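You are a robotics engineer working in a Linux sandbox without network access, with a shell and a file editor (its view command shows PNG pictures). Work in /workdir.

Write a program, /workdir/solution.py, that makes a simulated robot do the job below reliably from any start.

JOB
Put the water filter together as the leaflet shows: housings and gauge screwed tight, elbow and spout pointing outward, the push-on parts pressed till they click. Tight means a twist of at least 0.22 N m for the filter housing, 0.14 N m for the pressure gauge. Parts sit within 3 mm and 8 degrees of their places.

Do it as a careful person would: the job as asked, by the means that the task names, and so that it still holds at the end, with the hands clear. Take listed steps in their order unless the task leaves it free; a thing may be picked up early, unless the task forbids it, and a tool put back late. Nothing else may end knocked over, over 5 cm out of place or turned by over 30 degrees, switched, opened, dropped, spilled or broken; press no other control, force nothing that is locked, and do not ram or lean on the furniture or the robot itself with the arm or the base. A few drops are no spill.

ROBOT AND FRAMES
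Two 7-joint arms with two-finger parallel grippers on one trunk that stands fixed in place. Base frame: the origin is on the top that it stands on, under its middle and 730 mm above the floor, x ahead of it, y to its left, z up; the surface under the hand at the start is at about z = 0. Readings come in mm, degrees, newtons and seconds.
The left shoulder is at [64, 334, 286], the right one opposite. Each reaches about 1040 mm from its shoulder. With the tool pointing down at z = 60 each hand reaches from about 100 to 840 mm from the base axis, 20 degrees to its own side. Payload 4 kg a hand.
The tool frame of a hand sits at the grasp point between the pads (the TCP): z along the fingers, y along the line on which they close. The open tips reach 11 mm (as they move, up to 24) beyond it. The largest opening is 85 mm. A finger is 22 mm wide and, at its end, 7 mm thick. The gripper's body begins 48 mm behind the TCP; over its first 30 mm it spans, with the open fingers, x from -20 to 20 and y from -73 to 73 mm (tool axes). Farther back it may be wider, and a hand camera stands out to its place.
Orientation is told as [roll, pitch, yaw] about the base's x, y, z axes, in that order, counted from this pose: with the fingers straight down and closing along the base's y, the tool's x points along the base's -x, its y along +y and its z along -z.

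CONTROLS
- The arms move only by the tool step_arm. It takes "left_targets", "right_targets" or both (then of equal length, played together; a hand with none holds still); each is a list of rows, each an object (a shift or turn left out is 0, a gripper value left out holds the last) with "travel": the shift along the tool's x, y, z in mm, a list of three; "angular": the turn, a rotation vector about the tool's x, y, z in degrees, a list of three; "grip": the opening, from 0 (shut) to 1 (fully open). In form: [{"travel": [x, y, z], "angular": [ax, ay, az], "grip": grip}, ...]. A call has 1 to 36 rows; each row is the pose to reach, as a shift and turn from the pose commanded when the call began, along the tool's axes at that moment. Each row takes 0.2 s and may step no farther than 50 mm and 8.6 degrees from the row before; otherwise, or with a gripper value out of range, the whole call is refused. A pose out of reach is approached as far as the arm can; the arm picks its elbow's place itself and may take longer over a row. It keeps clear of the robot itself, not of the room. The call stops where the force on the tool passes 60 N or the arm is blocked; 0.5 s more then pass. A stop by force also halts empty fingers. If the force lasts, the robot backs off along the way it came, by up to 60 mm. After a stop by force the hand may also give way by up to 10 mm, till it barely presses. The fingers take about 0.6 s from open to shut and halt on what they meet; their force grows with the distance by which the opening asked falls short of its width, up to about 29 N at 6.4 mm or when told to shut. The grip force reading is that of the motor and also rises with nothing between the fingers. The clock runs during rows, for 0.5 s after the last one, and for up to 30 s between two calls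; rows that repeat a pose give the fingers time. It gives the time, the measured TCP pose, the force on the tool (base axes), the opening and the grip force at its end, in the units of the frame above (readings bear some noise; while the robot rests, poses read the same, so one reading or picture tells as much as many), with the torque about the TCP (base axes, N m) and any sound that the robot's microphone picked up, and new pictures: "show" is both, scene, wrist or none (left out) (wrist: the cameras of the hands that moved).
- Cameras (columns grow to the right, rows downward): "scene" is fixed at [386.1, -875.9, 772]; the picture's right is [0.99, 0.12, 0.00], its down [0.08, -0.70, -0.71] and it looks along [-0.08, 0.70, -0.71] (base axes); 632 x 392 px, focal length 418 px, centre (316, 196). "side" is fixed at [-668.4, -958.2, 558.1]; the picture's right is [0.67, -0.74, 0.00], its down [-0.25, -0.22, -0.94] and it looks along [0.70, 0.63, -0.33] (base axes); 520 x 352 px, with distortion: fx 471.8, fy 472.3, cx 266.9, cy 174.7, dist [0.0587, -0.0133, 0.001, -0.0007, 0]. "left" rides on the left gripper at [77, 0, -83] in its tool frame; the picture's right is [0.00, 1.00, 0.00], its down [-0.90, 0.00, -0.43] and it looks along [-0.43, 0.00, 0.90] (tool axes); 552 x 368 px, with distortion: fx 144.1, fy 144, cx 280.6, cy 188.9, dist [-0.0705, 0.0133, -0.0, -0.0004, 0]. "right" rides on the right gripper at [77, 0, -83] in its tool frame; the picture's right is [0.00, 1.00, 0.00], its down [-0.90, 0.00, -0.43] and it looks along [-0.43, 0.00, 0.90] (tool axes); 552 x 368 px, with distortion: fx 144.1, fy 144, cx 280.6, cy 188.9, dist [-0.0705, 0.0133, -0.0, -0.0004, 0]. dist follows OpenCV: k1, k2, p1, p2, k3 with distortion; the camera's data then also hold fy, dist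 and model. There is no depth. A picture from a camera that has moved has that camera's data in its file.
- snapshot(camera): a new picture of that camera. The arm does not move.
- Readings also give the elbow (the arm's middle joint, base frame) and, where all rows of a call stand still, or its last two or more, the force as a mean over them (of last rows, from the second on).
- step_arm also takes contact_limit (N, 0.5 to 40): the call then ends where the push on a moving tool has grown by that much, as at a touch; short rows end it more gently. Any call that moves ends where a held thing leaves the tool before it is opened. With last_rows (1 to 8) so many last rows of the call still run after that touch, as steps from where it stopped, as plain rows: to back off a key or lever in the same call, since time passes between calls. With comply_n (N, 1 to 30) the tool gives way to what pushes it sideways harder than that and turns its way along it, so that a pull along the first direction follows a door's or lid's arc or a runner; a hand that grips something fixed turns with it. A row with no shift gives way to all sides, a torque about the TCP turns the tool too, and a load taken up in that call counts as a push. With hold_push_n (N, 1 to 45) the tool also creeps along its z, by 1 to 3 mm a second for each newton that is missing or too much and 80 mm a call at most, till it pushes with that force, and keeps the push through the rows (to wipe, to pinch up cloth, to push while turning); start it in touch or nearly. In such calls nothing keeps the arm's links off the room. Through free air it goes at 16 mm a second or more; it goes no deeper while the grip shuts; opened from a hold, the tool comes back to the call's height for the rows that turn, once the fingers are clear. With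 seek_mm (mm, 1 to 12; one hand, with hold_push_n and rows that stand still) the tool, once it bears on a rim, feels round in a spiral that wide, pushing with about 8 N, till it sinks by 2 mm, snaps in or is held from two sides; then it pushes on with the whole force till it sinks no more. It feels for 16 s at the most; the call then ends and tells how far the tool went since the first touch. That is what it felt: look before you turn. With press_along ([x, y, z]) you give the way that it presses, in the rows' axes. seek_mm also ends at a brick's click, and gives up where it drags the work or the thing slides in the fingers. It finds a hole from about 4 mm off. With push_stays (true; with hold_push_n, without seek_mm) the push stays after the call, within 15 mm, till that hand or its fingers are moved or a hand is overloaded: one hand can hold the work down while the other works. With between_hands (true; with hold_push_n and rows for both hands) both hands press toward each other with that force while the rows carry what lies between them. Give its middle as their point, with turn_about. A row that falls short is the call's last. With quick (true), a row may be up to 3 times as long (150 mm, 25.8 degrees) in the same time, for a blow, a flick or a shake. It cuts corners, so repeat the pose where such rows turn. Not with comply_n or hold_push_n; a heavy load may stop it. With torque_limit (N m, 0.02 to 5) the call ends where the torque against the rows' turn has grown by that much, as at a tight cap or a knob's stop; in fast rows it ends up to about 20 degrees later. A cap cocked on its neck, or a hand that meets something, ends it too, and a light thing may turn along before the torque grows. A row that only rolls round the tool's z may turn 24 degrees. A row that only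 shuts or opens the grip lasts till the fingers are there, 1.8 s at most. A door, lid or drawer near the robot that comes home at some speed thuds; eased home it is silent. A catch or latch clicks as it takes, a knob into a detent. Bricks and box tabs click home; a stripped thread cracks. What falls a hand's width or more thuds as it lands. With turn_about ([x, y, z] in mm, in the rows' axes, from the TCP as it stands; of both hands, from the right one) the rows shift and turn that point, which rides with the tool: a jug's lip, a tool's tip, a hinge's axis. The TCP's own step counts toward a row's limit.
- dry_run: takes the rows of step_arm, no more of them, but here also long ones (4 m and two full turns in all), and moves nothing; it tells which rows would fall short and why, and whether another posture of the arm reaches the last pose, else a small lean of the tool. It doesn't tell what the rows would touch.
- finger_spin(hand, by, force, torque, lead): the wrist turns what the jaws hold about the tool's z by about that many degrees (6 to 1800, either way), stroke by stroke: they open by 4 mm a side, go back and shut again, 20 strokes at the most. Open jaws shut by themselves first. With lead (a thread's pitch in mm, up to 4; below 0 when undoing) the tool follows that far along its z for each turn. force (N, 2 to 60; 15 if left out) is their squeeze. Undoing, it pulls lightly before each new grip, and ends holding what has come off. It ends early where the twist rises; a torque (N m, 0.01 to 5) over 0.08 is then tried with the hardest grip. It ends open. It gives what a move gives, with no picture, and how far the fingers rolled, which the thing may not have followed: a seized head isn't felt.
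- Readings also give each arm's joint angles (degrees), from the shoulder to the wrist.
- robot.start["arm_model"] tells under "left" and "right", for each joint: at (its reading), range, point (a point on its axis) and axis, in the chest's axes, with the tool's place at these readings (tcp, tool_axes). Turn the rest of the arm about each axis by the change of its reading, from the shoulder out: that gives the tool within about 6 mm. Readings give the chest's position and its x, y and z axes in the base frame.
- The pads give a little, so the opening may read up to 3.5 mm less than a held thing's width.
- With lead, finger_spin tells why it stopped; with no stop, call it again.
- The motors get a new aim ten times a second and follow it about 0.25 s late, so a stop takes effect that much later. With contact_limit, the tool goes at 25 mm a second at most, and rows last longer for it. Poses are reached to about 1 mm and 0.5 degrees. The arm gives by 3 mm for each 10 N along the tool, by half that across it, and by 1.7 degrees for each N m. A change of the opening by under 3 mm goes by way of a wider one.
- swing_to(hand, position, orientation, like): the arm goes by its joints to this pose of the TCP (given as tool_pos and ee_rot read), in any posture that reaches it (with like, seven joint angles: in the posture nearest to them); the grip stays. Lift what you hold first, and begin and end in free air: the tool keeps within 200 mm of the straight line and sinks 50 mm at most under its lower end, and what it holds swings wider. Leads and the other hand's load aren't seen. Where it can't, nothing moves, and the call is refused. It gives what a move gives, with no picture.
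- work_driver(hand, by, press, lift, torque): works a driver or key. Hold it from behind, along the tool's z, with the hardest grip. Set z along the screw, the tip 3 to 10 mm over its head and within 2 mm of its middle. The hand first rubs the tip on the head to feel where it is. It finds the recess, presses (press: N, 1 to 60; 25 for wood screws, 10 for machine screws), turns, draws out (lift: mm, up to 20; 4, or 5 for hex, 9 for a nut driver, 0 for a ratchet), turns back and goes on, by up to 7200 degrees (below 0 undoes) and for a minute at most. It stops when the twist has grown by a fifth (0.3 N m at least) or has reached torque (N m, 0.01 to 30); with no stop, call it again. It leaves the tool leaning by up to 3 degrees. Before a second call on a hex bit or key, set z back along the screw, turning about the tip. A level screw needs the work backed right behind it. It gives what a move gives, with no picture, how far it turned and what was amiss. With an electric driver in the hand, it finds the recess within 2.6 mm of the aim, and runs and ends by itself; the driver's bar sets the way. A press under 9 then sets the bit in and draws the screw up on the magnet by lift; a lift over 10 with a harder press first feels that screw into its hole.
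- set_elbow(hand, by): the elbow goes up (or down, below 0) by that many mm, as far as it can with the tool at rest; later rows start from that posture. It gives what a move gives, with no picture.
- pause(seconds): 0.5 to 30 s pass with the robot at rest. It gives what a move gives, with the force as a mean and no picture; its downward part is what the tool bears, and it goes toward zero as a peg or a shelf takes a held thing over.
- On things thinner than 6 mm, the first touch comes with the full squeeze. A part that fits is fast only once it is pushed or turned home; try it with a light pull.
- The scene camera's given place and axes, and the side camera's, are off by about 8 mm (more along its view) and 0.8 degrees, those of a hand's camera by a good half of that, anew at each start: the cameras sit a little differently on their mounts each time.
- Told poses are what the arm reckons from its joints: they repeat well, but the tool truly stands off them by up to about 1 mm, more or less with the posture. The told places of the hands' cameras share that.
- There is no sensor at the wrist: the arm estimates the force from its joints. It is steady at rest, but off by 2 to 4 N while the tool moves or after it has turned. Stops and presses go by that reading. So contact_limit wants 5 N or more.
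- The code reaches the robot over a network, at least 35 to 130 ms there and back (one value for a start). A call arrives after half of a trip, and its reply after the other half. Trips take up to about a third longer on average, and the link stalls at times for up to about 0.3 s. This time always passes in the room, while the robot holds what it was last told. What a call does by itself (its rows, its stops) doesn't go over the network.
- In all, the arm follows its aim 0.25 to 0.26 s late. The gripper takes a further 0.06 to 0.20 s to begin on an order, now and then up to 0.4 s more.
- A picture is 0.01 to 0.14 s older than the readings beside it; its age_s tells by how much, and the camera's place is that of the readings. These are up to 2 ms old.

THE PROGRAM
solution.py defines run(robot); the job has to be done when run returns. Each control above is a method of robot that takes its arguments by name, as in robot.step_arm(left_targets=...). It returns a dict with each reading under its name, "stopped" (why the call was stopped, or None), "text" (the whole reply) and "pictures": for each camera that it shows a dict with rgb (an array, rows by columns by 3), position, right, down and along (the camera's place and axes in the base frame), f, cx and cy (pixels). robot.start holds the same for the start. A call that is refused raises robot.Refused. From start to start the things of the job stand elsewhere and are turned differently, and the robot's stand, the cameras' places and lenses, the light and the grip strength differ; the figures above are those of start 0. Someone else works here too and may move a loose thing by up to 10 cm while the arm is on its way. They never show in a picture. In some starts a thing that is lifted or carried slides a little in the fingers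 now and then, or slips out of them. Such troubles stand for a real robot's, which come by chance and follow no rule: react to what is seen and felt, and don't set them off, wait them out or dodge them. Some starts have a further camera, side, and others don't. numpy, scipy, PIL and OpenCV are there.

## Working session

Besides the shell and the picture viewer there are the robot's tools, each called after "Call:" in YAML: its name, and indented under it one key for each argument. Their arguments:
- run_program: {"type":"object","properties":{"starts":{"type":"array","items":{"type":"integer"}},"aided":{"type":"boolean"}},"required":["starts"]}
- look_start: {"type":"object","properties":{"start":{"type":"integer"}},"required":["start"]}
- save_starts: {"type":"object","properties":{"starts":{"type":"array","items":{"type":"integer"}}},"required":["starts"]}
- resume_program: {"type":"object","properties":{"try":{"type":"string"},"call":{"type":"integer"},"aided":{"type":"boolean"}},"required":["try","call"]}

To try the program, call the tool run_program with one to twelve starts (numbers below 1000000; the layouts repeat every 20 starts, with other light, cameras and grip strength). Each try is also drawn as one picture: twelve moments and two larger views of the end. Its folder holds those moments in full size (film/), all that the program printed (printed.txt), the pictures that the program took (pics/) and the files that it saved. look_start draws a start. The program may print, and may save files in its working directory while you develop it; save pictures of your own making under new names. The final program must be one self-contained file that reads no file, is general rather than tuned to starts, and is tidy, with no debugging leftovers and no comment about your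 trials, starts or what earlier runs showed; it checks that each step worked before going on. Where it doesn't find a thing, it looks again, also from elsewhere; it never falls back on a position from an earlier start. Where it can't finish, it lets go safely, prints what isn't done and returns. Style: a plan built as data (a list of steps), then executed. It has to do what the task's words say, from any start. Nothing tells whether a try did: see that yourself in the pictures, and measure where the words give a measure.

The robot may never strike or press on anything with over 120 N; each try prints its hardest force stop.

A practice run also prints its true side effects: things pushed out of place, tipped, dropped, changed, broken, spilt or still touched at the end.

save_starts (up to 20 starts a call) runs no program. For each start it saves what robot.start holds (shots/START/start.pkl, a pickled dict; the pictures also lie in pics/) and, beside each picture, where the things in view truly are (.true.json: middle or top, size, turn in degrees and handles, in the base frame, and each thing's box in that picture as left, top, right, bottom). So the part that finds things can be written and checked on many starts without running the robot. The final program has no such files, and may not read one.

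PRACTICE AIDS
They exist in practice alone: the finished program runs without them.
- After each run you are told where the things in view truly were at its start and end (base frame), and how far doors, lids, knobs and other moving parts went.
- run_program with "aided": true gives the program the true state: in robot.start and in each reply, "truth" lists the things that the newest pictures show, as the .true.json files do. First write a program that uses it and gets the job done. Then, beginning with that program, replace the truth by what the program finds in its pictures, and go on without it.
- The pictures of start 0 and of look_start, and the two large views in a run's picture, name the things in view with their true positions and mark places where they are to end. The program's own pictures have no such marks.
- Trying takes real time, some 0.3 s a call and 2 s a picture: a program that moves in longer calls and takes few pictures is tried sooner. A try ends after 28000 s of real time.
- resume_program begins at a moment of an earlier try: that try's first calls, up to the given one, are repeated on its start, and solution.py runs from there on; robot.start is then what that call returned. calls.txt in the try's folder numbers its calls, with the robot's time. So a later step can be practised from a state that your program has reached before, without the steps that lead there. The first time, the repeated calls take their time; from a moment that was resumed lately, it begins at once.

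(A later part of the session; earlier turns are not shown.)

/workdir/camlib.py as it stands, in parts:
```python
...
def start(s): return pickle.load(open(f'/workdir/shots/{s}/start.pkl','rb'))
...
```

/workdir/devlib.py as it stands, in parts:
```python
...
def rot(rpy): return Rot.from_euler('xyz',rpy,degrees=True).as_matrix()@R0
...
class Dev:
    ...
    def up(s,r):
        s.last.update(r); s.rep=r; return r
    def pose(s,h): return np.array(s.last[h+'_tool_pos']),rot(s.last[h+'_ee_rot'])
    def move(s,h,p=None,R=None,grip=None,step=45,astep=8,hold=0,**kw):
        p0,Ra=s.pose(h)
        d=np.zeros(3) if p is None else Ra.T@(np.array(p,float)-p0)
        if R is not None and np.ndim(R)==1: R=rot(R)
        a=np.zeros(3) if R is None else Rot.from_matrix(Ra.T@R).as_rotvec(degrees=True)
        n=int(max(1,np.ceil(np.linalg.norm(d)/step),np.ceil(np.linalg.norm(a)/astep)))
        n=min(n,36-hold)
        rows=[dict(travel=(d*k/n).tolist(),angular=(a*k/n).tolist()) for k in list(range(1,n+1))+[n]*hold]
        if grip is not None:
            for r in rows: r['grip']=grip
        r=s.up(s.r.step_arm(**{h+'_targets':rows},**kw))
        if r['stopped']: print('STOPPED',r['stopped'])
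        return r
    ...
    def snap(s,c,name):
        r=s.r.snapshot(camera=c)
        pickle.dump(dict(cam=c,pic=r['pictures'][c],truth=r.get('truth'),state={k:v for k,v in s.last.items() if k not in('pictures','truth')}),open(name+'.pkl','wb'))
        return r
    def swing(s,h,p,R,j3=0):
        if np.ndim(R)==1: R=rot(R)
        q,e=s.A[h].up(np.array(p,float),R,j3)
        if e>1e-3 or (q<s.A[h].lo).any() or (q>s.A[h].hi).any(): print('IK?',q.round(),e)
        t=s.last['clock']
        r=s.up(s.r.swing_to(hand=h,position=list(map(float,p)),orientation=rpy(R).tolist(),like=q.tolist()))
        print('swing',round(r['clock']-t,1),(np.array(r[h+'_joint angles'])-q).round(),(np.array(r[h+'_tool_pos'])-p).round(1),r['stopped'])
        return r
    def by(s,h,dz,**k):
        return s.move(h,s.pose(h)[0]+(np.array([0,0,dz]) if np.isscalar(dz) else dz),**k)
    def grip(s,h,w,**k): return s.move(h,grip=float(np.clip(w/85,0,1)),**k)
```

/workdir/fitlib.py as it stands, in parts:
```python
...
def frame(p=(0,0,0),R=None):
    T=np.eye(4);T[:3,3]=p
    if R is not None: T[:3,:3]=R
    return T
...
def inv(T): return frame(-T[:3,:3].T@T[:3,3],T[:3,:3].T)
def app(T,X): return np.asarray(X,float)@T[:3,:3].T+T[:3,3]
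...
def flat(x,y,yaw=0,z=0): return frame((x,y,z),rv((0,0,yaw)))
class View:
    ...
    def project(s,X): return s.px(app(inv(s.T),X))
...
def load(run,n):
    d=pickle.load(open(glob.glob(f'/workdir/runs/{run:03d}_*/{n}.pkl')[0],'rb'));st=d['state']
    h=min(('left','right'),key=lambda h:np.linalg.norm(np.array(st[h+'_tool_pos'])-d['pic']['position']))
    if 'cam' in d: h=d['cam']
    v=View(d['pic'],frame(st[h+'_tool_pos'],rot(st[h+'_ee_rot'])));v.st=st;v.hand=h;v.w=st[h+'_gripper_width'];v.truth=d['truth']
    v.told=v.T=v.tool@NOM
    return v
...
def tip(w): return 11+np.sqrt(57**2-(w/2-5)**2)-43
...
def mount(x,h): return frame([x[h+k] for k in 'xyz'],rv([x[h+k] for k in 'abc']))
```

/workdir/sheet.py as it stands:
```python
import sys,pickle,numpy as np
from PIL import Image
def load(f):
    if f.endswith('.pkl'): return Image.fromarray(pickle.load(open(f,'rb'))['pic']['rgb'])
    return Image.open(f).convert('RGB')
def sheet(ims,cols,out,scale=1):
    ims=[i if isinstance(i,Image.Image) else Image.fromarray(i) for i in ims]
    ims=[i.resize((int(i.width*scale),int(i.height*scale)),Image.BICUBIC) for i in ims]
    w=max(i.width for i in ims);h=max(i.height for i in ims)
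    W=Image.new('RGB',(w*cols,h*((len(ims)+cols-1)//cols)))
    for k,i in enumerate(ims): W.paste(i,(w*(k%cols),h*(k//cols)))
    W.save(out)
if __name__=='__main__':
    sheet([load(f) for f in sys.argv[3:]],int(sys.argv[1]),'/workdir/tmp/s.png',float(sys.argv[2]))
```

```bash
cd /workdir; R=$(ls -d runs/* | tail -1); grep -v "^ t" $R/printed.txt | grep -v "shown\| up " | cut -c1-150 | head -60
```

```text
swing 3.6 [ 0. -0.  0.  0. -0. -0. -0.] [0.1 0.2 0. ] None
gauge closed t 18.6 [433.3, -403.6, 43.5] [0.0, 0.2, 59.8] [-0.2, -0.7, -0.6] [0.19, -0.09, 0.1] 0.0 20.9 []
swing 2.6 [-2.  0. -2. -0.  1.  0. -1.] [-0.5  0.3  0.4] None
swing 2.5 [ 0.  0.  1.  0. -0. -0.  0.] [ 0.3 -0.5  0. ] None
swing 1.4 [ 4. -0.  5.  0. -1. -0.  1.] [-0.1 -0.7  0.2] None
collar closed t 50.9 [350.4, -431.0, 25.9] [-0.5, 0.1, 60.2] [2.5, 0.3, -0.8] [0.21, 0.35, 0.12] 35.2 28.2 []
swing 2.9 [-2.  0. -2. -0.  1. -0. -0.] [0.  0.8 0.1] None
swing 2.8 [ 2.  0.  2. -0. -1.  0.  1.] [ 0.2 -0.7  0. ] None
swing 1.9 [ 3.  0.  3. -0. -0.  0.  1.] [-0.1 -0.1 -0. ] None
dial closed t 87.1 [280.0, -524.5, 30.6] [-0.1, 0.0, 60.2] [-0.6, -1.0, 0.6] [0.11, -0.07, 0.01] 33.6 28.5 []
swing 3.9 [-1.  0. -1. -0.  0.  0. -0.] [0.  0.4 0.1] None
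swing 3.8 [ 2.  0.  2. -0. -0.  0.  0.] [ 0.3  0.3 -0.5] None
swing 3.1 [-0.  0.  0. -0. -0.  0.  0.] [0.2 0.8 0.2] None
screen closed t 123.5 [434.2, -252.3, 40.3] [0.1, 0.5, 150.0] [-0.6, -0.8, 0.5] [0.14, -0.1, -0.09] 14.1 28.1 []
swing 4.7 [ 2.  0.  2.  0. -0.  0.  0.] [ 0.  -0.2 -0.5] None
swing 4.7 [-2.  0. -2. -0.  1. -0. -1.] [0.4 0.  0. ] None
swing 2.2 [ 1.  0.  1. -0. -0.  0.  0.] [0.  0.3 0.2] None
valve closed t 161.6 [411.2, -176.2, 37.3] [-0.3, -0.1, 135.0] [-0.5, 1.7, -2.0] [-0.27, -0.09, 0.09] 16.0 29.3 []
swing 3.4 [ 2. -0.  3.  0. -0. -0.  1.] [-0.1 -0.1  0.2] None
swing 3.3 [-0.  0. -1. -0.  0.  0. -1.] [ 0.1  0.4 -0.1] None
STOPPED stopped in row 1 (right hand): the force on the tool changed by as much as was asked; the commanded pose now lies on the row's line, as far al
swing 2.9 [-0. -0.  0.  0. -0.  0.  0.] [ 0.  -0.3  0.1] None
housing closed t 201.0 [554.2, -406.7, 128.6] [-0.3, 0.3, 60.1] [0.1, -1.4, 1.2] [0.09, -0.1, 0.06] 55.7 29.0 []
swing 2.5 [-0. -0. -0.  0. -0.  0.  0.] [-0.9 -0.2  0.1] None
swing 2.4 [-0.  0. -0. -0. -0.  0.  0.] [ 0.  -0.7  0.1] None
swing 4.2 [-2.  0. -3. -0.  0.  0. -1.] [-0.4  0.2  0. ] None
knob closed t 238.4 [154.2, -51.0, 32.7] [-0.2, 0.0, -179.7] [-3.8, 1.2, 1.0] [0.08, -0.66, 0.15] 28.8 28.9 []
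swing 3.2 [ 2.  0.  2. -0. -0.  0.  0.] [0.2 0.1 0.1] None
swing 3.1 [-1. -0. -2.  0.  0. -0. -0.] [0.5 0.1 0. ] None
STOPPED stopped in row 1 (right hand): the force on the tool changed by as much as was asked; the commanded pose now lies on the row's line, as far al
swing 2.0 [ 0.  0.  0. -0. -0.  0.  0.] [ 0.3  0.5 -0.2] None
cap closed t 275.8 [289.0, 62.3, 31.7] [0.1, 0.0, 149.7] [0.2, -0.5, 0.4] [0.12, 0.11, 0.05] 42.9 28.3 []
swing 2.3 [ 2. -0.  2. -0. -0.  0.  0.] [-0.3 -0.1  0.3] None
swing 2.2 [ 0. -0.  0.  0. -0.  0.  0.] [ 0.  -0.1  0.1] None
swing 1.6 [-0. -0. -0. -0.  0.  0. -0.] [ 0.1 -0.3  0.2] None
green closed t 309.2 [360.2, 73.4, 99.3] [0.1, 0.0, 150.4] [-0.9, -2.0, 2.3] [0.35, -0.18, -0.1] 35.2 28.8 []
swing 2.6 [ 2. -0.  2.  0. -0. -0.  1.] [ 0.2 -0.6  0.5] None
swing 2.5 [-0. -0. -0.  0.  0. -0. -0.] [-0.3  0.6 -0.4] None
swing 1.8 [-0.  0. -0.  0.  0. -0.  0.] [-0.4  0.2 -0.3] None
ring closed t 343.6 [207.4, 75.0, 35.0] [-0.2, 0.1, 179.6] [0.1, -1.0, 1.0] [0.11, -0.02, -0.2] 56.3 28.7 []
swing 3.3 [ 1. -0.  1. -0. -0.  0.  0.] [0.6 0.1 0.4] None
swing 3.3 [-0. -0. -0.  0.  0. -0. -0.] [-0.4 -0.1 -0.1] None
swing 4.5 [-3.  0. -4. -0.  1. -0. -1.] [ 0.1 -0.2 -0.2] None
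spout closed t 380.8 [82.7, 37.1, 142.7] [-0.3, 0.2, -90.3] [0.9, -0.3, 1.3] [0.27, -0.07, 0.01] 20.8 29.0 []
swing 6.9 [ 2. -0.  4.  0. -1.  0.  1.] [ 0.1 -0.5  0.4] None
swing 6.9 [-1. -0. -2.  0.  0. -0. -1.] [-0.3 -0.1 -0.4] None
swing 6.8 [ 1.  0.  2. -0. -1.  0.  1.] [ 0.3  0.  -0.2] None
```

```bash
cd /workdir && cat > t1.py <<'E'
from fitlib import *
from sheet import sheet
ims=[]
for k in ('side','under'):
  for n in 'collar dial screen valve housing knob cap green ring spout'.split():
    im=load(4,f'{n}_{k}').rgb; ims.append(im[30:230,190:380])
sheet(ims,5,'tmp/s.png',2)
sheet([load(4,n).rgb for n in ('gauge_pre','collar_pre','hand0','hand2','hand4','hand6')],3,'tmp/s2.png',1.15)
E
python3 t1.py; grep STOPPED runs/004*/printed.txt | head -1
```

```text
STOPPED stopped in row 1 (right hand): the force on the tool changed by as much as was asked; the commanded pose now lies on the row's line, as far along as the tool got
```

View /workdir/tmp/s.png

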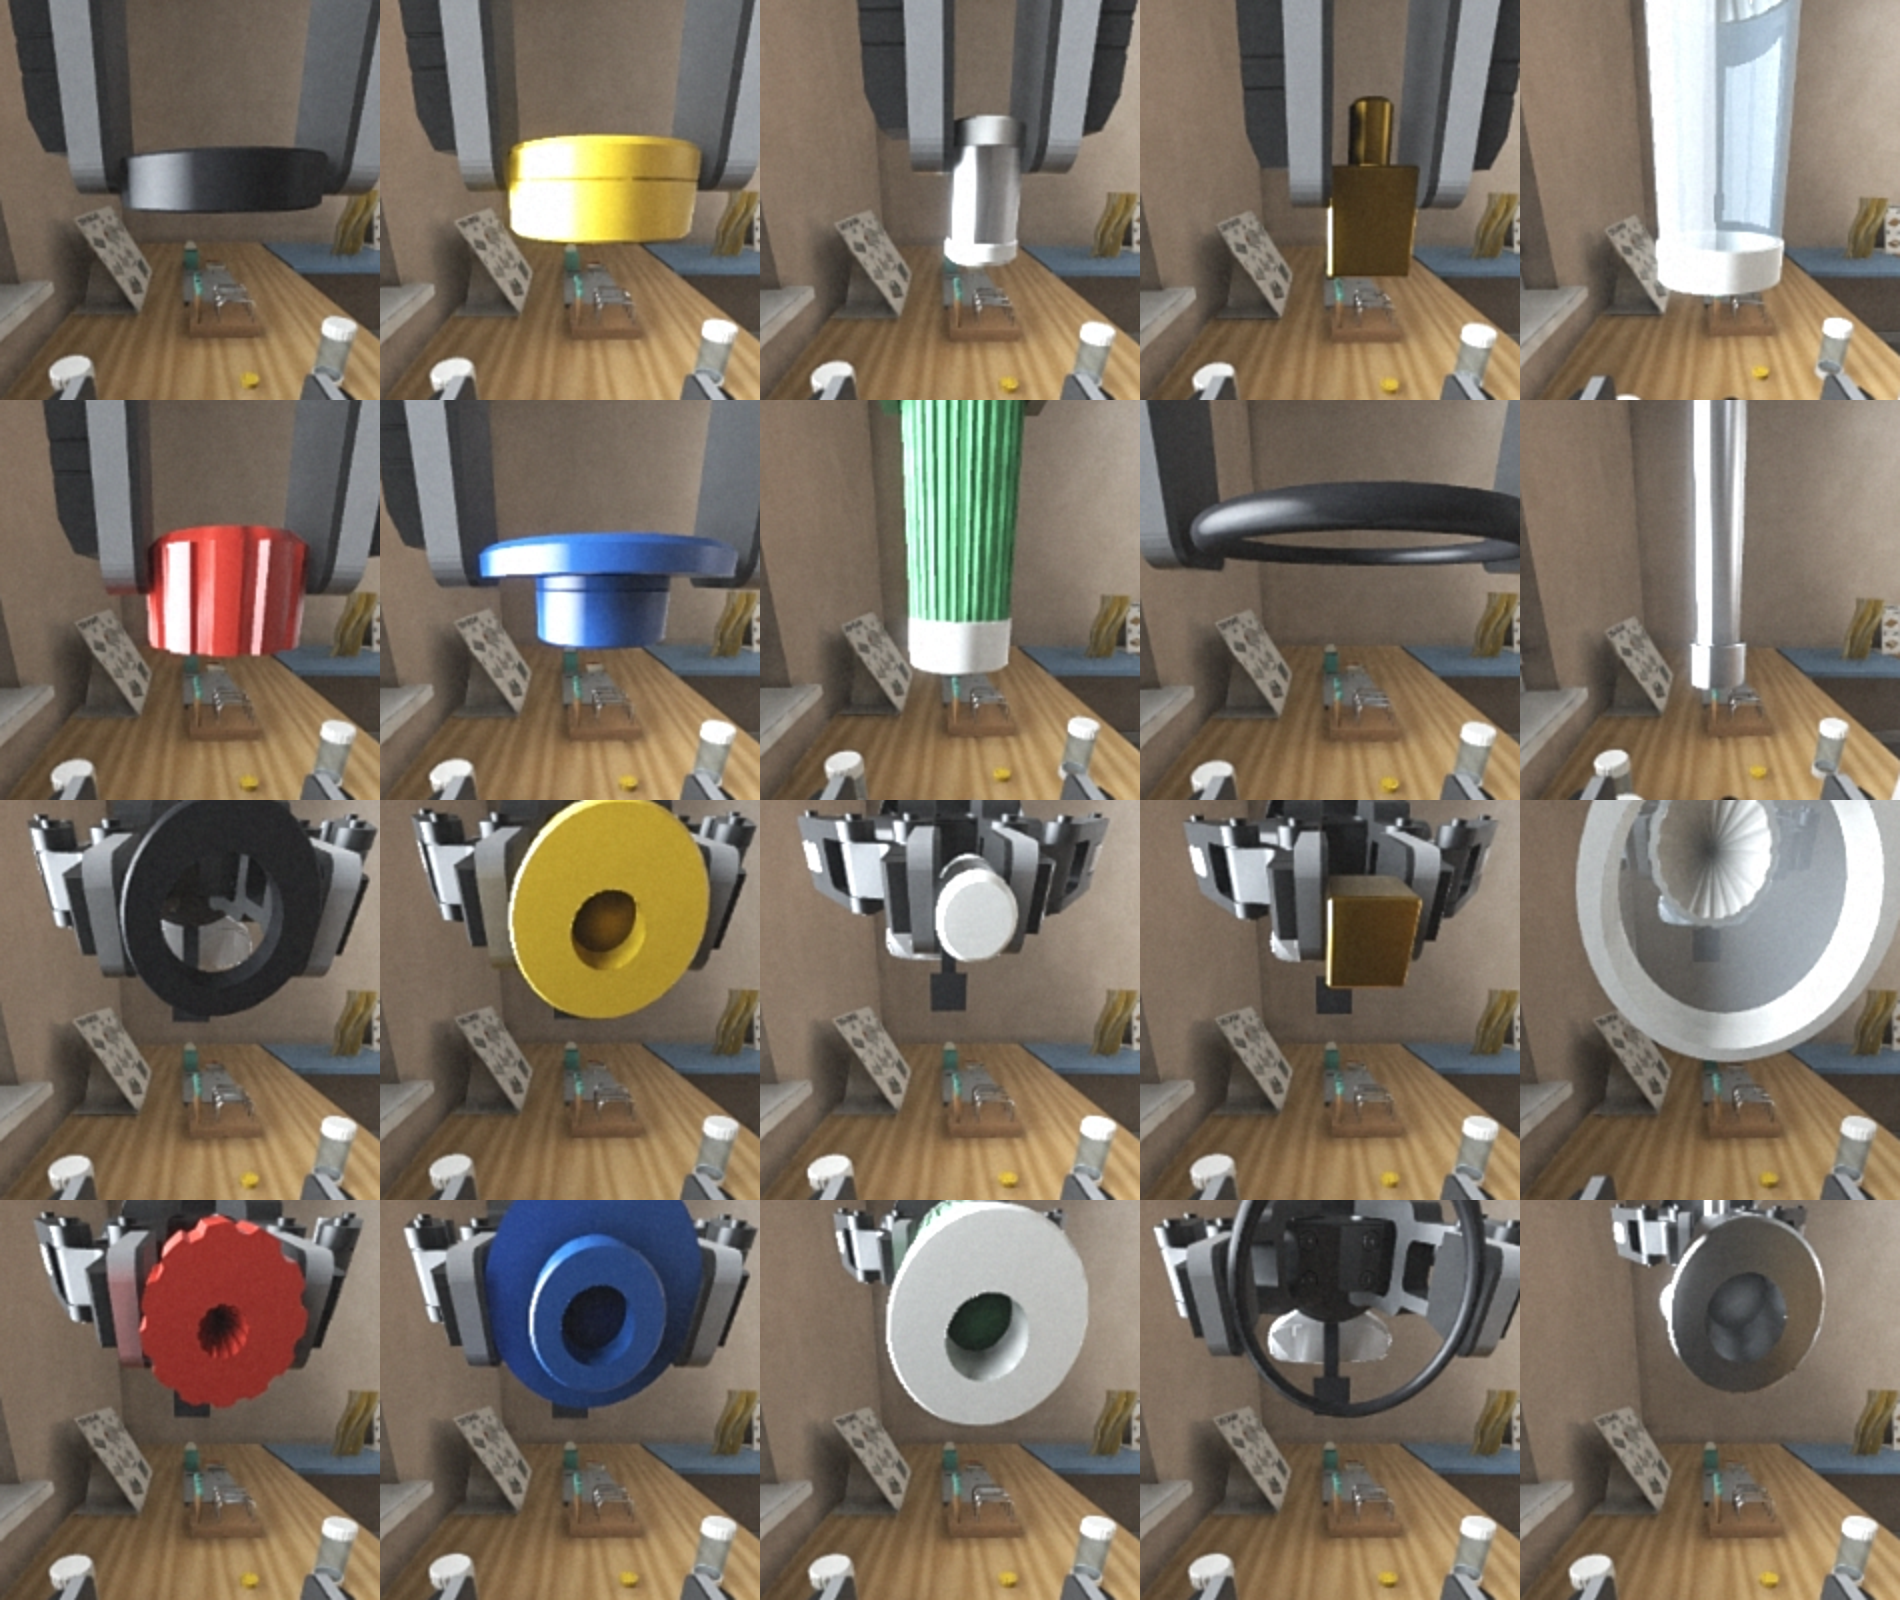

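View /workdir/tmp/s2.png

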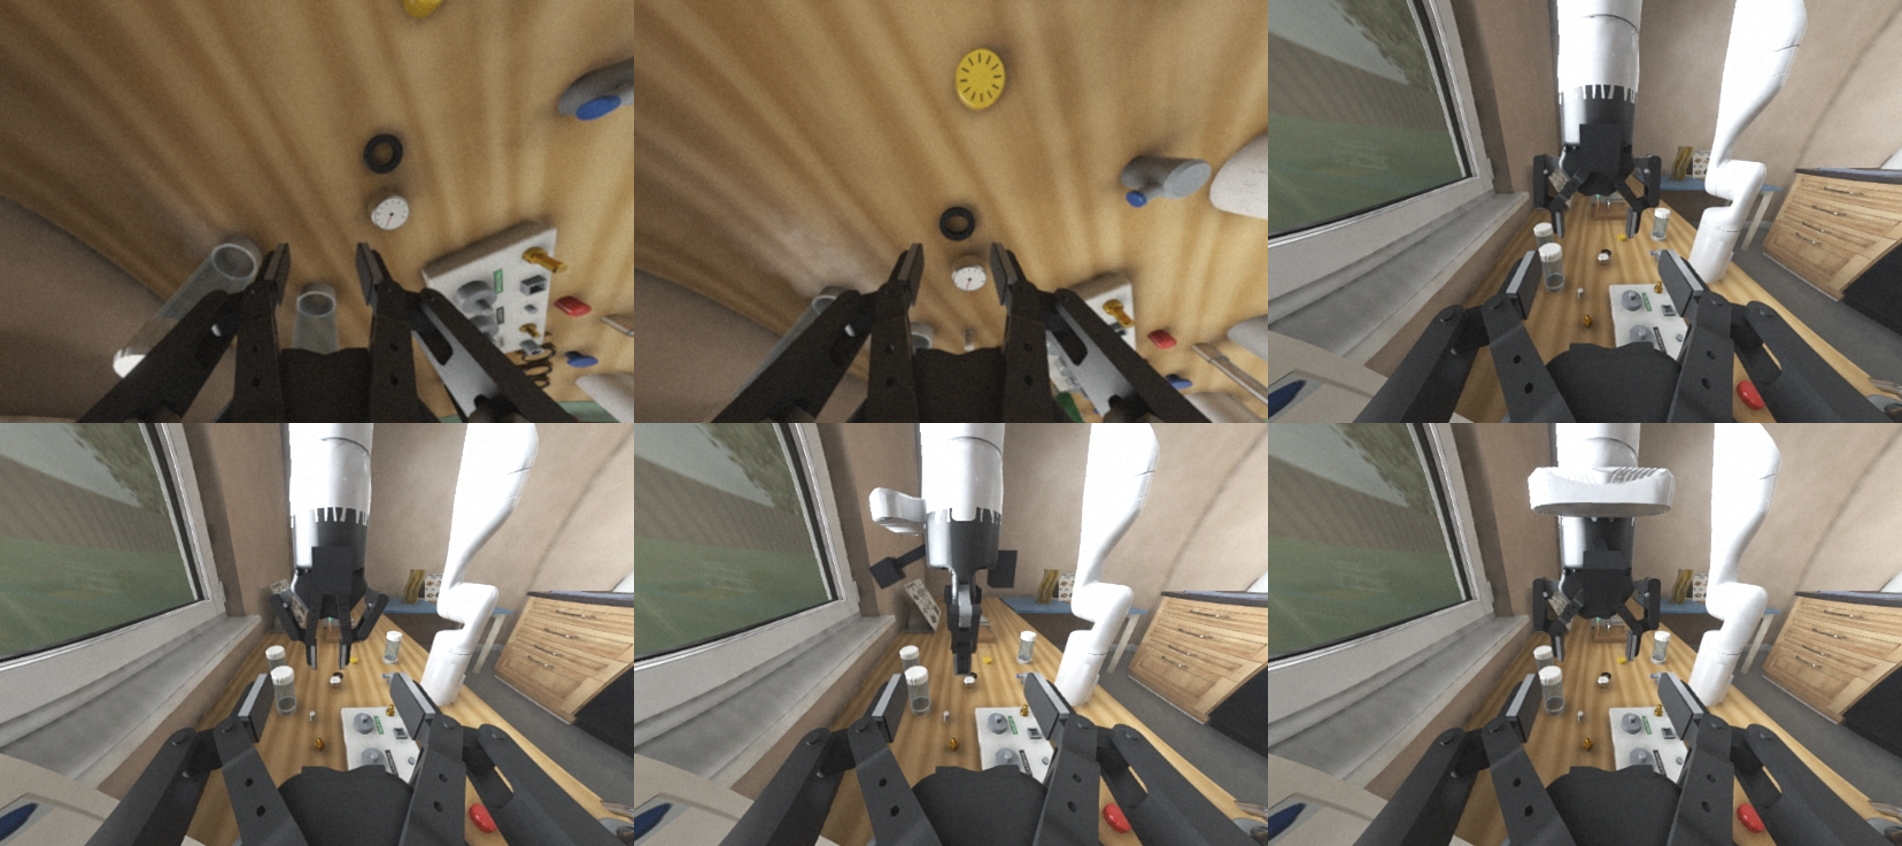

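```bash
cd /workdir && cat > t1.py <<'E'
from fitlib import *
from sheet import sheet
x=pickle.load(open('tmp/basefit.pkl','rb'))
ims=[]
for n in ('hand0','hand1','hand2','hand4'):
    v=load(4,n);v.T=v.told@mount(x,'left');p=np.array(v.st['right_tool_pos'])
    U,Z=np.meshgrid(np.arange(-115,115,.5)+.25,np.arange(210,-40,-.5)-.25)
    uv=v.project(p+np.stack([-U,0*U,Z],-1)).astype(np.float32);im=cv2.remap(v.rgb,uv[...,0],uv[...,1],cv2.INTER_CUBIC);im=(255*(im/255)**.6).astype(np.uint8)
    for k in range(-100,101,20): im[::3,(k+115)*2]=(255,0,0) if k else (0,255,0)
    for k in range(-20,201,20): im[(210-k)*2,::3]=(255,0,0) if k%100 else (0,255,0)
    ims.append(im)
sheet(ims,4,'tmp/s.png',1)
ims=[]
for n,z in zip('collar dial screen valve knob cap ring housing green spout'.split(),[3+23.5,6+23.7,15+25,12+24.9,8+24.3,9+22.6,15+20.2,128.2,98.5,142.8]):
    v=load(4,n+'_side');v.T=v.told@mount(x,'left');p=np.array(v.st['right_tool_pos']);k=1 if z<50 else 3
    U,Z=np.meshgrid((np.arange(-30,30,1/6)+1/12)*k,(np.arange(50,-5,-1/6)-1/12)*k)
    uv=v.project(p+np.stack([-U,0*U,Z-z],-1)).astype(np.float32);im=cv2.remap(v.rgb,uv[...,0],uv[...,1],cv2.INTER_CUBIC)
    im[::4,::60]=(255,0,0);im[::60,::4]=(255,0,0);ims.append(im)
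sheet(ims,5,'tmp/s2.png',1)
E
python3 t1.py
```

```text
(no output)
```

View /workdir/tmp/s.png

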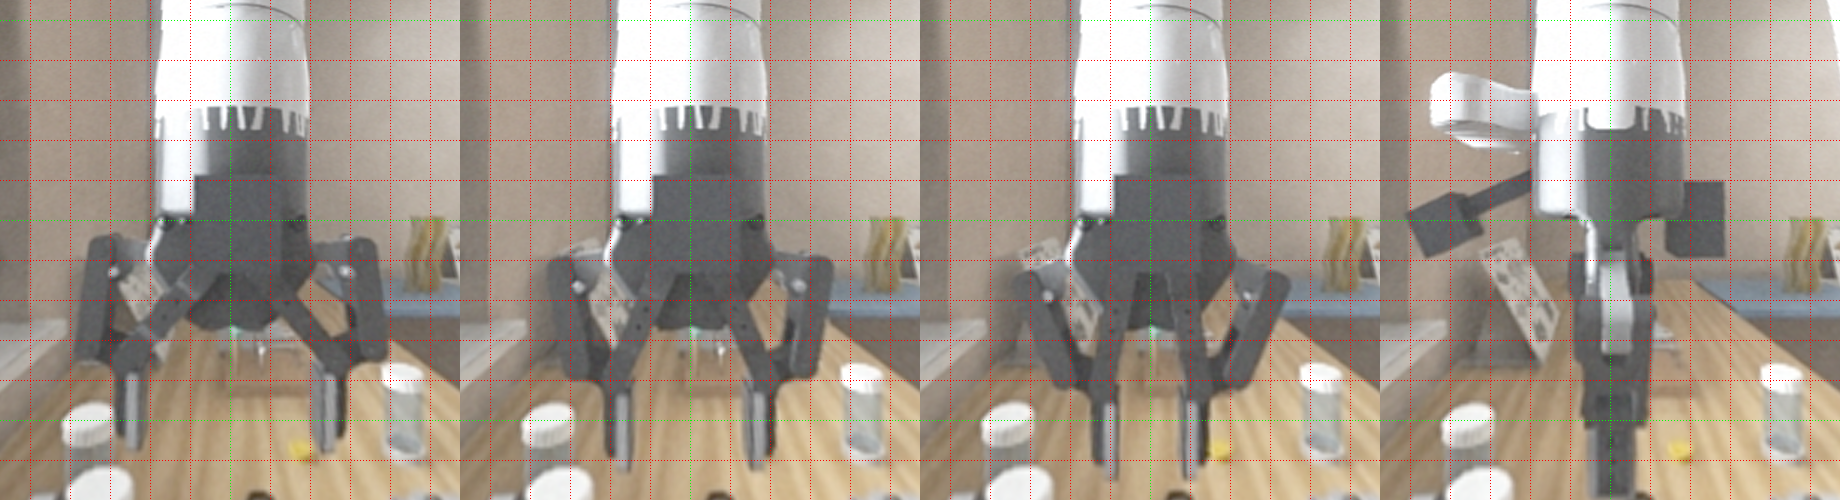

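View /workdir/tmp/s2.png

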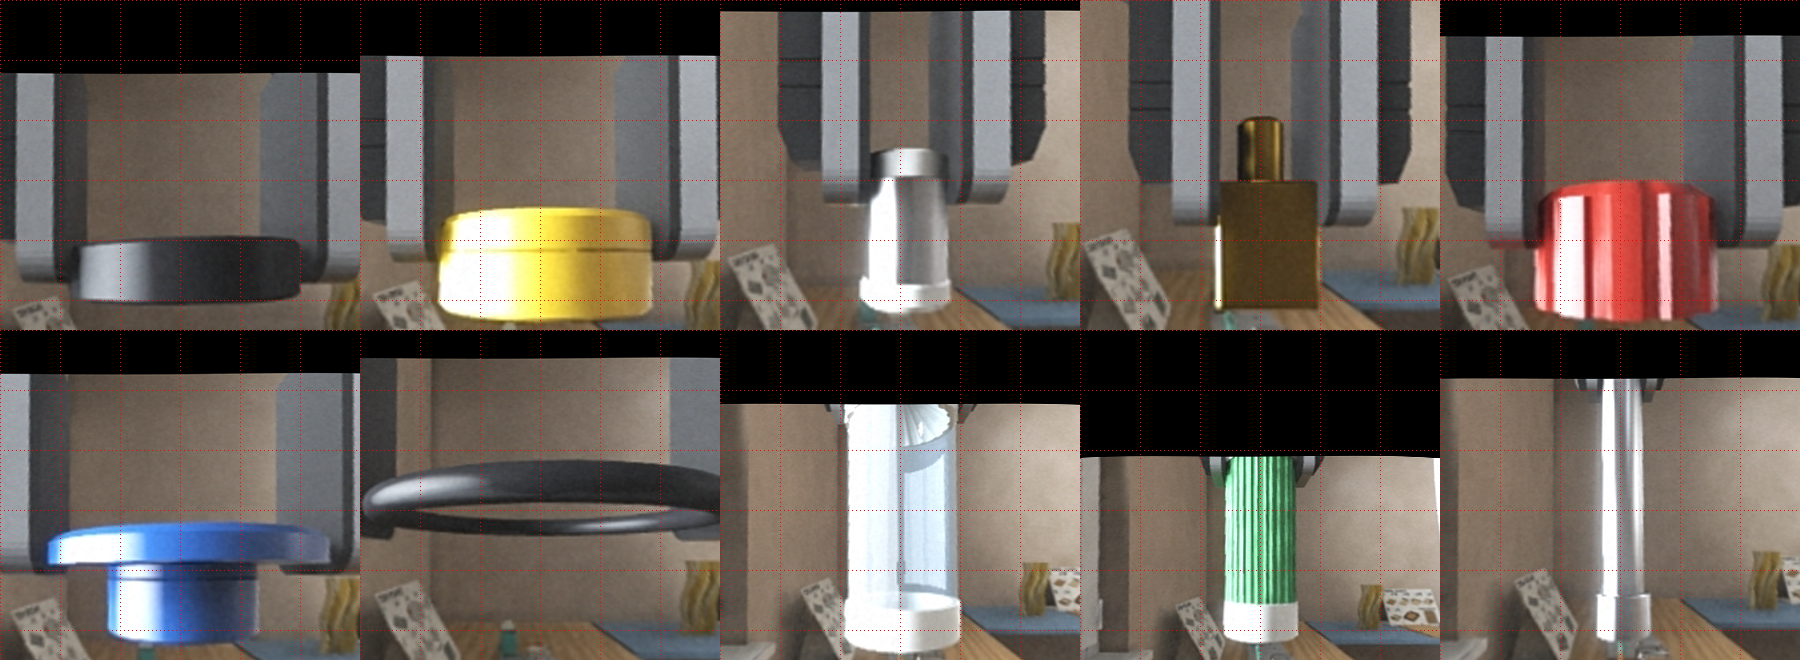

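```bash
cd /workdir && sed -i 's/^def tip(w): .*/def tip(w): return np.sqrt(57**2-(w\/2-5)**2)-32.5/' fitlib.py && cat >> devlib.py <<'E'
    def brief(s,h,tag):
        r=s.rep
        extra=[l[:200] for l in r['text'].split('\n') if not l.startswith(('left_','right_','chest','clock','left joints','right joints','stopped in row'))]
        print(' ',tag,r['clock'],r[h+'_tool_pos'],r[h+'_ee_rot'][2],'F',r[h+'_force'],'Tz',r[h+'_ft_torque'][2],'w',r[h+'_gripper_width'],'STOP' if r['stopped'] else '',extra)
    def pick(s,h,x,y,yaw,w,tz,pitch=0):
        R=rot([0,pitch,yaw]);p=np.array([x,y,tz])-R[:,2]*tip(w)
        s.swing(h,p+(0,0,180),R); s.move(h,p+(0,0,15),R,grip=(w+14)/85); s.move(h,p,R,step=8); s.grip(h,0); s.off=inv(frame(*s.pose(h)))@flat(x,y); s.off[1,3]=0; s.by(h,180); s.pitch=pitch
    def over(s,h,x,y,z,yaw):
        R=rot([0,s.pitch,yaw]);p=np.array([x,y,z])-R@s.off[:3,3]
        s.swing(h,p+(0,0,180-z),R); return p,R
E
sed -i "s/if r\['stopped'\]: print('STOPPED',r\['stopped'\])/if r['stopped'] and 'as was asked' not in r['stopped']: print('STOPPED',r['stopped'])/; s/        print('swing',/        if r['stopped']: print('swing',/" devlib.py
cat > body.py <<'E'
B=flat(283.3,-128.7,-89.9)
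def run(robot):
    d=Dev(robot)
    def truth(n,x,y): return min((t['centre'] for t in d.last['truth'] if n in t['name']),key=lambda c:np.hypot(c[0]-x,c[1]-y))[:2]
    d.swing('left',[300,500,350],[0,0,120])
    jobs=[('ring','right',208,75,180,56,15.5,85,26-17,18),('ring','right',209,155,180,56,15.5,0,9,18),('ring','right',210,235,180,56,15.5,-85,9,18),
      ('green','right',360,73,150,36,70,85,41,14),('black','right',385,141,150,36,70,0,41,14),('white','left',369,322,-150,36,70,-85,41,14),
      ('cap','right',289,63,150,43,7,85,131,8),('cap','right',294,266,150,43,7,0,131,8),('cap','right',125,163,180,43,7,-85,131,8),
      ('housing','right',554,-407,90,56,104,85,26,15)]
    for n,h,x,y,yaw,w,tz,u,seat,depth in jobs:
        if h=='left': d.swing('right',[400,-500,330],[0,0,150])
        x,y=truth(n,x,y); d.pick(h,x,y,yaw,w,tz)
        p,R=d.over(h,*app(B,(u,30,seat)),150 if h=='right' else -150); print(n,'seat',p.round(1))
        d.move(h,p+(0,0,depth+4),R,**(dict(contact_limit=8) if n=='housing' else {})); d.move(h,p+(0,0,depth+3),R);d.brief(h,'hover'); d.snap(h,f'{n}{u}_hover')
        d.move(h,p-(0,0,3),R,contact_limit=6,step=2); d.brief(h,'touch')
        if n=='housing':
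            d.move(h,hold=5,hold_push_n=8); d.brief(h,'push'); return
        if n!='ring':
            for f in (10,20): d.move(h,hold=6,hold_push_n=f); d.brief(h,f'push{f}')
            d.by(h,12,contact_limit=25,step=1); d.brief(h,'pull')
            d.move(h,hold=6,hold_push_n=5); d.brief(h,f'push')
        d.grip(h,w+12); d.brief(h,'open'); d.by(h,180-seat)
        print('  true',[(t['centre'],t['foot_top_z'],t['tilt']) for t in d.last['truth'] if n in t['name'] and np.linalg.norm(np.array(t['centre'][:2])-p[:2])<30])
        if h=='left': d.swing('left',[300,500,350],[0,0,120])
E
cat kin.py fitlib.py devlib.py body.py > solution.py
```

```text
(no output)
```

Call:
run_program:
  starts: [0]
  aided: true

```text
start 0: the program ran to its end; ended at 266 s after 146 calls; force stops 0; side effects: wf housing1 is still touched; picture: runs/005_start0/film.png
truly, at the start (base frame, mm): filter base middle [283.0, -129.0, 28.0], turned -90.0 degrees; sealing ring middle [210.0, 235.0, 19.0], turned 89.0 degrees; white cartridge middle [369.0, 322.0, 49.0], turned 127.0 degrees; centering cap middle [125.0, 163.0, 8.0], turned 114.0 degrees; sealing ring middle [209.0, 155.0, 19.0], turned 89.0 degrees; black cartridge middle [385.0, 141.0, 49.0], turned 9.0 degrees; centering cap middle [294.0, 266.0, 8.0], turned -4.0 degrees; sealing ring middle [208.0, 75.0, 19.0], turned 89.0 degrees; green cartridge middle [360.0, 73.0, 49.0], turned -62.0 degrees; centering cap middle [289.0, 63.0, 8.0], turned 12.0 degrees; inlet screen middle [434.0, -252.0, 12.0], turned 129.0 degrees; spout collar middle [351.0, -431.0, 4.0], turned 11.0 degrees; filter housing middle [507.0, -293.0, 62.0], turned -7.0 degrees; filter housing middle [554.0, -407.0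, 62.0], turned 14.0 degrees; filter housing middle [128.0, -529.0, 62.0], turned -110.0 degrees; inlet elbow middle [183.0, -391.0, 20.0], turned -178.0 degrees
truly, at the end (base frame, mm): filter base middle [283.0, -129.0, 28.0], turned -90.0 degrees; sealing ring middle [314.0, -44.0, 28.0], turned 60.0 degrees; white cartridge middle [313.0, -44.0, 90.0], turned 127.0 degrees; centering cap middle [313.0, -43.0, 139.0], turned 85.0 degrees; sealing ring middle [313.0, -129.0, 35.0], turned 59.0 degrees; black cartridge middle [314.0, -129.0, 90.0], turned 9.0 degrees; centering cap middle [314.0, -129.0, 139.0], turned -4.0 degrees; sealing ring middle [313.0, -215.0, 28.0], turned 59.0 degrees; green cartridge middle [314.0, -214.0, 90.0], turned -62.0 degrees; centering cap middle [314.0, -214.0, 139.0], turned 10.0 degrees; inlet screen middle [434.0, -252.0, 12.0], turned 129.0 degrees; spout collar middle [351.0, -431.0, 4.0], turned 11.0 degrees; filter housing middle [507.0, -293.0, 62.0], turned -7.0 degrees; filter housing middle [313.0, -214.0, 101.0], turned 75.0 degrees; filter housing middle [128.0, -529.0, 62.0], turned -110.0 degrees; inlet elbow middle [183.0, -391.0, 20.0], turned -178.0 degrees
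 -0.9, -1.2] Tz -0.02 w 35.5  []
  push 149.1 [314.2, -44.2, 135.0] -150.4 F [0.5, 0.2, 3.9] Tz -0.05 w 35.5  []
  open 150.7 [314.2, -44.2, 135.0] -150.4 F [0.2, -0.4, -0.3] Tz -0.1 w 48.0  []
  true [([313.0, -44.0, 90.0], [41.0, 139.0], 0)]
cap seat [ 313.5 -213.7  160.1]
  hover 177.0 [313.8, -212.7, 171.3] 150.0 F [-1.0, 2.1, -0.9] Tz -0.09 w 42.9  []
  touch 178.7 [314.0, -212.6, 167.9] 150.0 F [1.0, 0.5, 0.6] Tz -0.14 w 42.9 STOP []
  push10 180.6 [314.2, -213.7, 160.1] 150.0 F [-0.1, -1.9, 9.9] Tz -0.13 w 42.9  []
  push20 182.6 [314.5, -213.9, 160.0] 150.0 F [-1.3, -2.8, 20.2] Tz -0.08 w 42.9  []
  pull 185.6 [313.4, -213.5, 164.8] 150.0 F [0.4, -0.6, 1.1] Tz -0.08 w 42.9  []
  push 187.6 [313.7, -213.5, 160.1] 150.0 F [-0.6, -0.4, 4.5] Tz -0.18 w 42.9  []
  open 188.8 [313.6, -213.6, 158.9] 150.0 F [-1.0, 0.9, 2.0] Tz 0.05 w 55.2  []
  true [([314.0, -214.0, 139.0], [131.0, 146.0], 0)]
cap seat [ 313.3 -128.6  160.1]
  hover 205.0 [313.6, -129.1, 171.4] 150.0 F [1.0, 0.0, 1.8] Tz 0.07 w 42.9  []
  touch 207.5 [313.4, -129.0, 160.5] 150.0 F [-0.8, -0.7, 0.6] Tz 0.01 w 42.9 STOP []
  push10 209.4 [313.7, -128.7, 160.4] 150.0 F [-2.2, -2.1, 9.5] Tz 0.04 w 42.9  []
  push20 211.4 [314.1, -128.4, 160.0] 150.0 F [-4.8, -4.0, 21.5] Tz 0.0 w 42.9  []
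  pull 214.4 [313.8, -128.9, 163.0] 150.0 F [-0.1, 1.4, -0.7] Tz 0.09 w 42.9  []
  push 216.4 [313.5, -128.7, 160.2] 150.0 F [-0.5, 0.3, 5.5] Tz 0.02 w 42.9  []
  open 218.3 [313.3, -128.8, 160.2] 150.0 F [0.8, 0.4, 0.2] Tz -0.04 w 55.2  []
  true [([314.0, -129.0, 139.0], [131.0, 146.0], 0)]
cap seat [313.3 -43.7 159.8]
  hover 231.3 [313.9, -44.3, 170.4] 149.9 F [-1.9, 0.0, -0.4] Tz -0.09 w 42.9  []
  touch 233.6 [313.1, -43.9, 160.0] 150.2 F [1.0, 0.6, 0.8] Tz 0.06 w 42.9 STOP []
  push10 235.6 [313.4, -43.5, 160.0] 150.2 F [-0.4, -1.5, 10.8] Tz 0.07 w 42.9  []
  push20 237.6 [313.6, -43.4, 159.9] 150.2 F [-1.1, -3.6, 19.2] Tz 0.14 w 42.9  []
  pull 240.8 [313.5, -43.5, 162.9] 150.2 F [0.7, 0.5, -0.3] Tz -0.23 w 42.9  []
  push 242.8 [313.7, -43.8, 160.0] 150.2 F [1.6, 0.2, 5.2] Tz 0.05 w 42.9  []
  open 244.2 [313.7, -43.9, 159.9] 150.2 F [1.8, 0.5, 1.8] Tz 0.07 w 55.2  []
  true [([313.0, -43.0, 139.0], [131.0, 146.0], 0)]
housing seat [ 313.3 -213.5  149.7]
  hover 263.1 [313.1, -213.6, 167.6] 150.4 F [-1.3, -0.9, 0.2] Tz -0.16 w 55.2  []
  touch 264.6 [312.9, -214.3, 163.1] 150.3 F [-1.0, 1.3, 1.1] Tz 0.23 w 55.2 STOP []
  push 266.4 [312.9, -214.2, 163.1] 150.3 F [-3.6, -1.6, 6.9] Tz 0.27 w 55.2  []
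```

```bash
cd /workdir; R=$(ls -d runs/* | tail -1); grep -v hover $R/printed.txt | cut -c1-260 | head -46
```

```text
ring seat [ 313.8 -213.8   45.5]
  touch 21.1 [313.7, -214.3, 59.7] 150.1 F [-0.7, 0.5, -0.3] Tz -0.1 w 56.3 STOP []
  open 22.6 [313.6, -214.2, 59.6] 150.1 F [-0.9, 0.1, -1.8] Tz -0.15 w 68.5  []
  true [([313.0, -214.0, 36.0], [25.0, 46.0], 14)]
ring seat [ 312.7 -128.3   44.2]
  touch 39.0 [312.8, -128.1, 58.8] 149.9 F [0.0, -0.4, -0.3] Tz 0.12 w 56.3 STOP []
  open 40.2 [312.8, -128.1, 58.8] 149.9 F [0.4, 0.2, -0.7] Tz 0.09 w 68.5  []
  true [([313.0, -129.0, 35.0], [27.0, 44.0], 13)]
ring seat [312.9 -43.5  44.4]
  touch 57.2 [313.1, -43.9, 58.6] 150.2 F [-1.1, -0.2, 1.0] Tz 0.13 w 56.3 STOP []
  open 58.7 [313.1, -43.8, 59.3] 150.2 F [-0.7, 0.1, 1.0] Tz 0.04 w 68.5  []
  true [([313.0, -44.0, 28.0], [26.0, 30.0], 0)]
green seat [ 313.1 -213.4  134.2]
  touch 74.5 [313.0, -213.4, 134.4] 149.9 F [-1.2, 0.9, 0.2] Tz 0.14 w 35.2 STOP []
  push10 76.5 [313.0, -213.4, 134.3] 149.9 F [-3.4, -0.5, 9.8] Tz 0.13 w 35.2  []
  push20 78.5 [312.9, -213.4, 134.3] 149.9 F [-5.5, -2.4, 20.1] Tz 0.06 w 35.2  []
  pull 81.5 [313.2, -213.1, 138.4] 149.9 F [-1.9, -0.3, -1.2] Tz -0.08 w 35.2  []
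  push 83.5 [313.0, -213.2, 134.3] 149.9 F [-0.8, 0.6, 3.4] Tz -0.05 w 35.2  []
  open 84.5 [314.0, -213.4, 132.3] 149.9 F [0.1, 1.4, 0.1] Tz 0.01 w 48.0  []
  true [([314.0, -214.0, 90.0], [41.0, 139.0], 0)]
black seat [ 312.6 -128.3  134.1]
  touch 102.9 [312.5, -128.5, 134.2] 149.9 F [0.1, -0.5, -0.4] Tz 0.1 w 35.5 STOP []
  push10 104.9 [312.6, -128.5, 134.2] 149.9 F [-1.9, -2.1, 9.4] Tz 0.12 w 35.5  []
  push20 106.9 [312.7, -128.4, 134.2] 149.9 F [-3.4, -3.9, 19.4] Tz 0.1 w 35.5  []
  pull 109.9 [312.6, -128.6, 138.2] 149.9 F [-0.8, 0.8, -1.7] Tz -0.09 w 35.5  []
  push 111.9 [312.6, -128.7, 134.3] 149.9 F [-1.7, -0.1, 4.6] Tz -0.1 w 35.5  []
  open 113.5 [312.6, -128.8, 134.3] 149.9 F [-0.8, 0.9, -0.7] Tz -0.09 w 48.3  []
  true [([314.0, -129.0, 90.0], [41.0, 139.0], 0)]
white seat [313.8 -43.2 134.8]
  touch 140.2 [314.1, -43.8, 135.0] -150.4 F [0.7, -0.3, 0.3] Tz 0.12 w 35.5 STOP []
  push10 142.1 [314.1, -44.1, 134.9] -150.4 F [-1.1, 2.0, 9.6] Tz 0.04 w 35.5  []
  push20 144.1 [314.1, -44.2, 134.9] -150.4 F [-2.7, 3.3, 19.1] Tz 0.0 w 35.5  []
  pull 147.1 [314.2, -44.1, 135.5] -150.4 F [1.5, -0.9, -1.2] Tz -0.02 w 35.5  []
  push 149.1 [314.2, -44.2, 135.0] -150.4 F [0.5, 0.2, 3.9] Tz -0.05 w 35.5  []
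  open 150.7 [314.2, -44.2, 135.0] -150.4 F [0.2, -0.4, -0.3] Tz -0.1 w 48.0  []
  true [([313.0, -44.0, 90.0], [41.0, 139.0], 0)]
cap seat [ 313.5 -213.7  160.1]
  touch 178.7 [314.0, -212.6, 167.9] 150.0 F [1.0, 0.5, 0.6] Tz -0.14 w 42.9 STOP []
  push10 180.6 [314.2, -213.7, 160.1] 150.0 F [-0.1, -1.9, 9.9] Tz -0.13 w 42.9  []
  push20 182.6 [314.5, -213.9, 160.0] 150.0 F [-1.3, -2.8, 20.2] Tz -0.08 w 42.9  []
  pull 185.6 [313.4, -213.5, 164.8] 150.0 F [0.4, -0.6, 1.1] Tz -0.08 w 42.9  []
  push 187.6 [313.7, -213.5, 160.1] 150.0 F [-0.6, -0.4, 4.5] Tz -0.18 w 42.9  []
  open 188.8 [313.6, -213.6, 158.9] 150.0 F [-1.0, 0.9, 2.0] Tz 0.05 w 55.2  []
  true [([314.0, -214.0, 139.0], [131.0, 146.0], 0)]
cap seat [ 313.3 -128.6  160.1]
  touch 207.5 [313.4, -129.0, 160.5] 150.0 F [-0.8, -0.7, 0.6] Tz 0.01 w 42.9 STOP []
```

```bash
cd /workdir && cat > body.py <<'E'
def run(robot):
    d=Dev(robot);h='right';print(robot.start.keys())
    def tr(): print('   true',[(t['foot_top_z'],t['yaw'],t['tilt'],t['centre']) for t in d.last['truth'] if 'base' in t['name'] or 'housing' in t['name'] and t['centre'][2]>70],d.last['right_joint angles'])
    for by,k in [(45,dict(lead=3)),(90,dict(lead=3)),(180,dict(lead=3)),(1080,dict(lead=3,torque=.3)),(60,dict(lead=3,torque=.3)),(60,dict(torque=.3))]:
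        d.up(robot.finger_spin(hand=h,by=by,**k)); d.brief(h,f'spin{by} {k}'); tr()
    print(d.rep['text'],d.rep.keys())
    d.grip(h,0); d.brief(h,'grip')
    for i in range(3):
        d.up(robot.step_arm(right_targets=[dict(angular=[0,0,a]) for a in range(1,12)],torque_limit=.3+.3*i)); d.brief(h,'twist');print(d.rep['stopped']); tr()
    d.grip(h,70); d.by(h,60)
E
cat kin.py fitlib.py devlib.py body.py > solution.py
```

```text
(no output)
```

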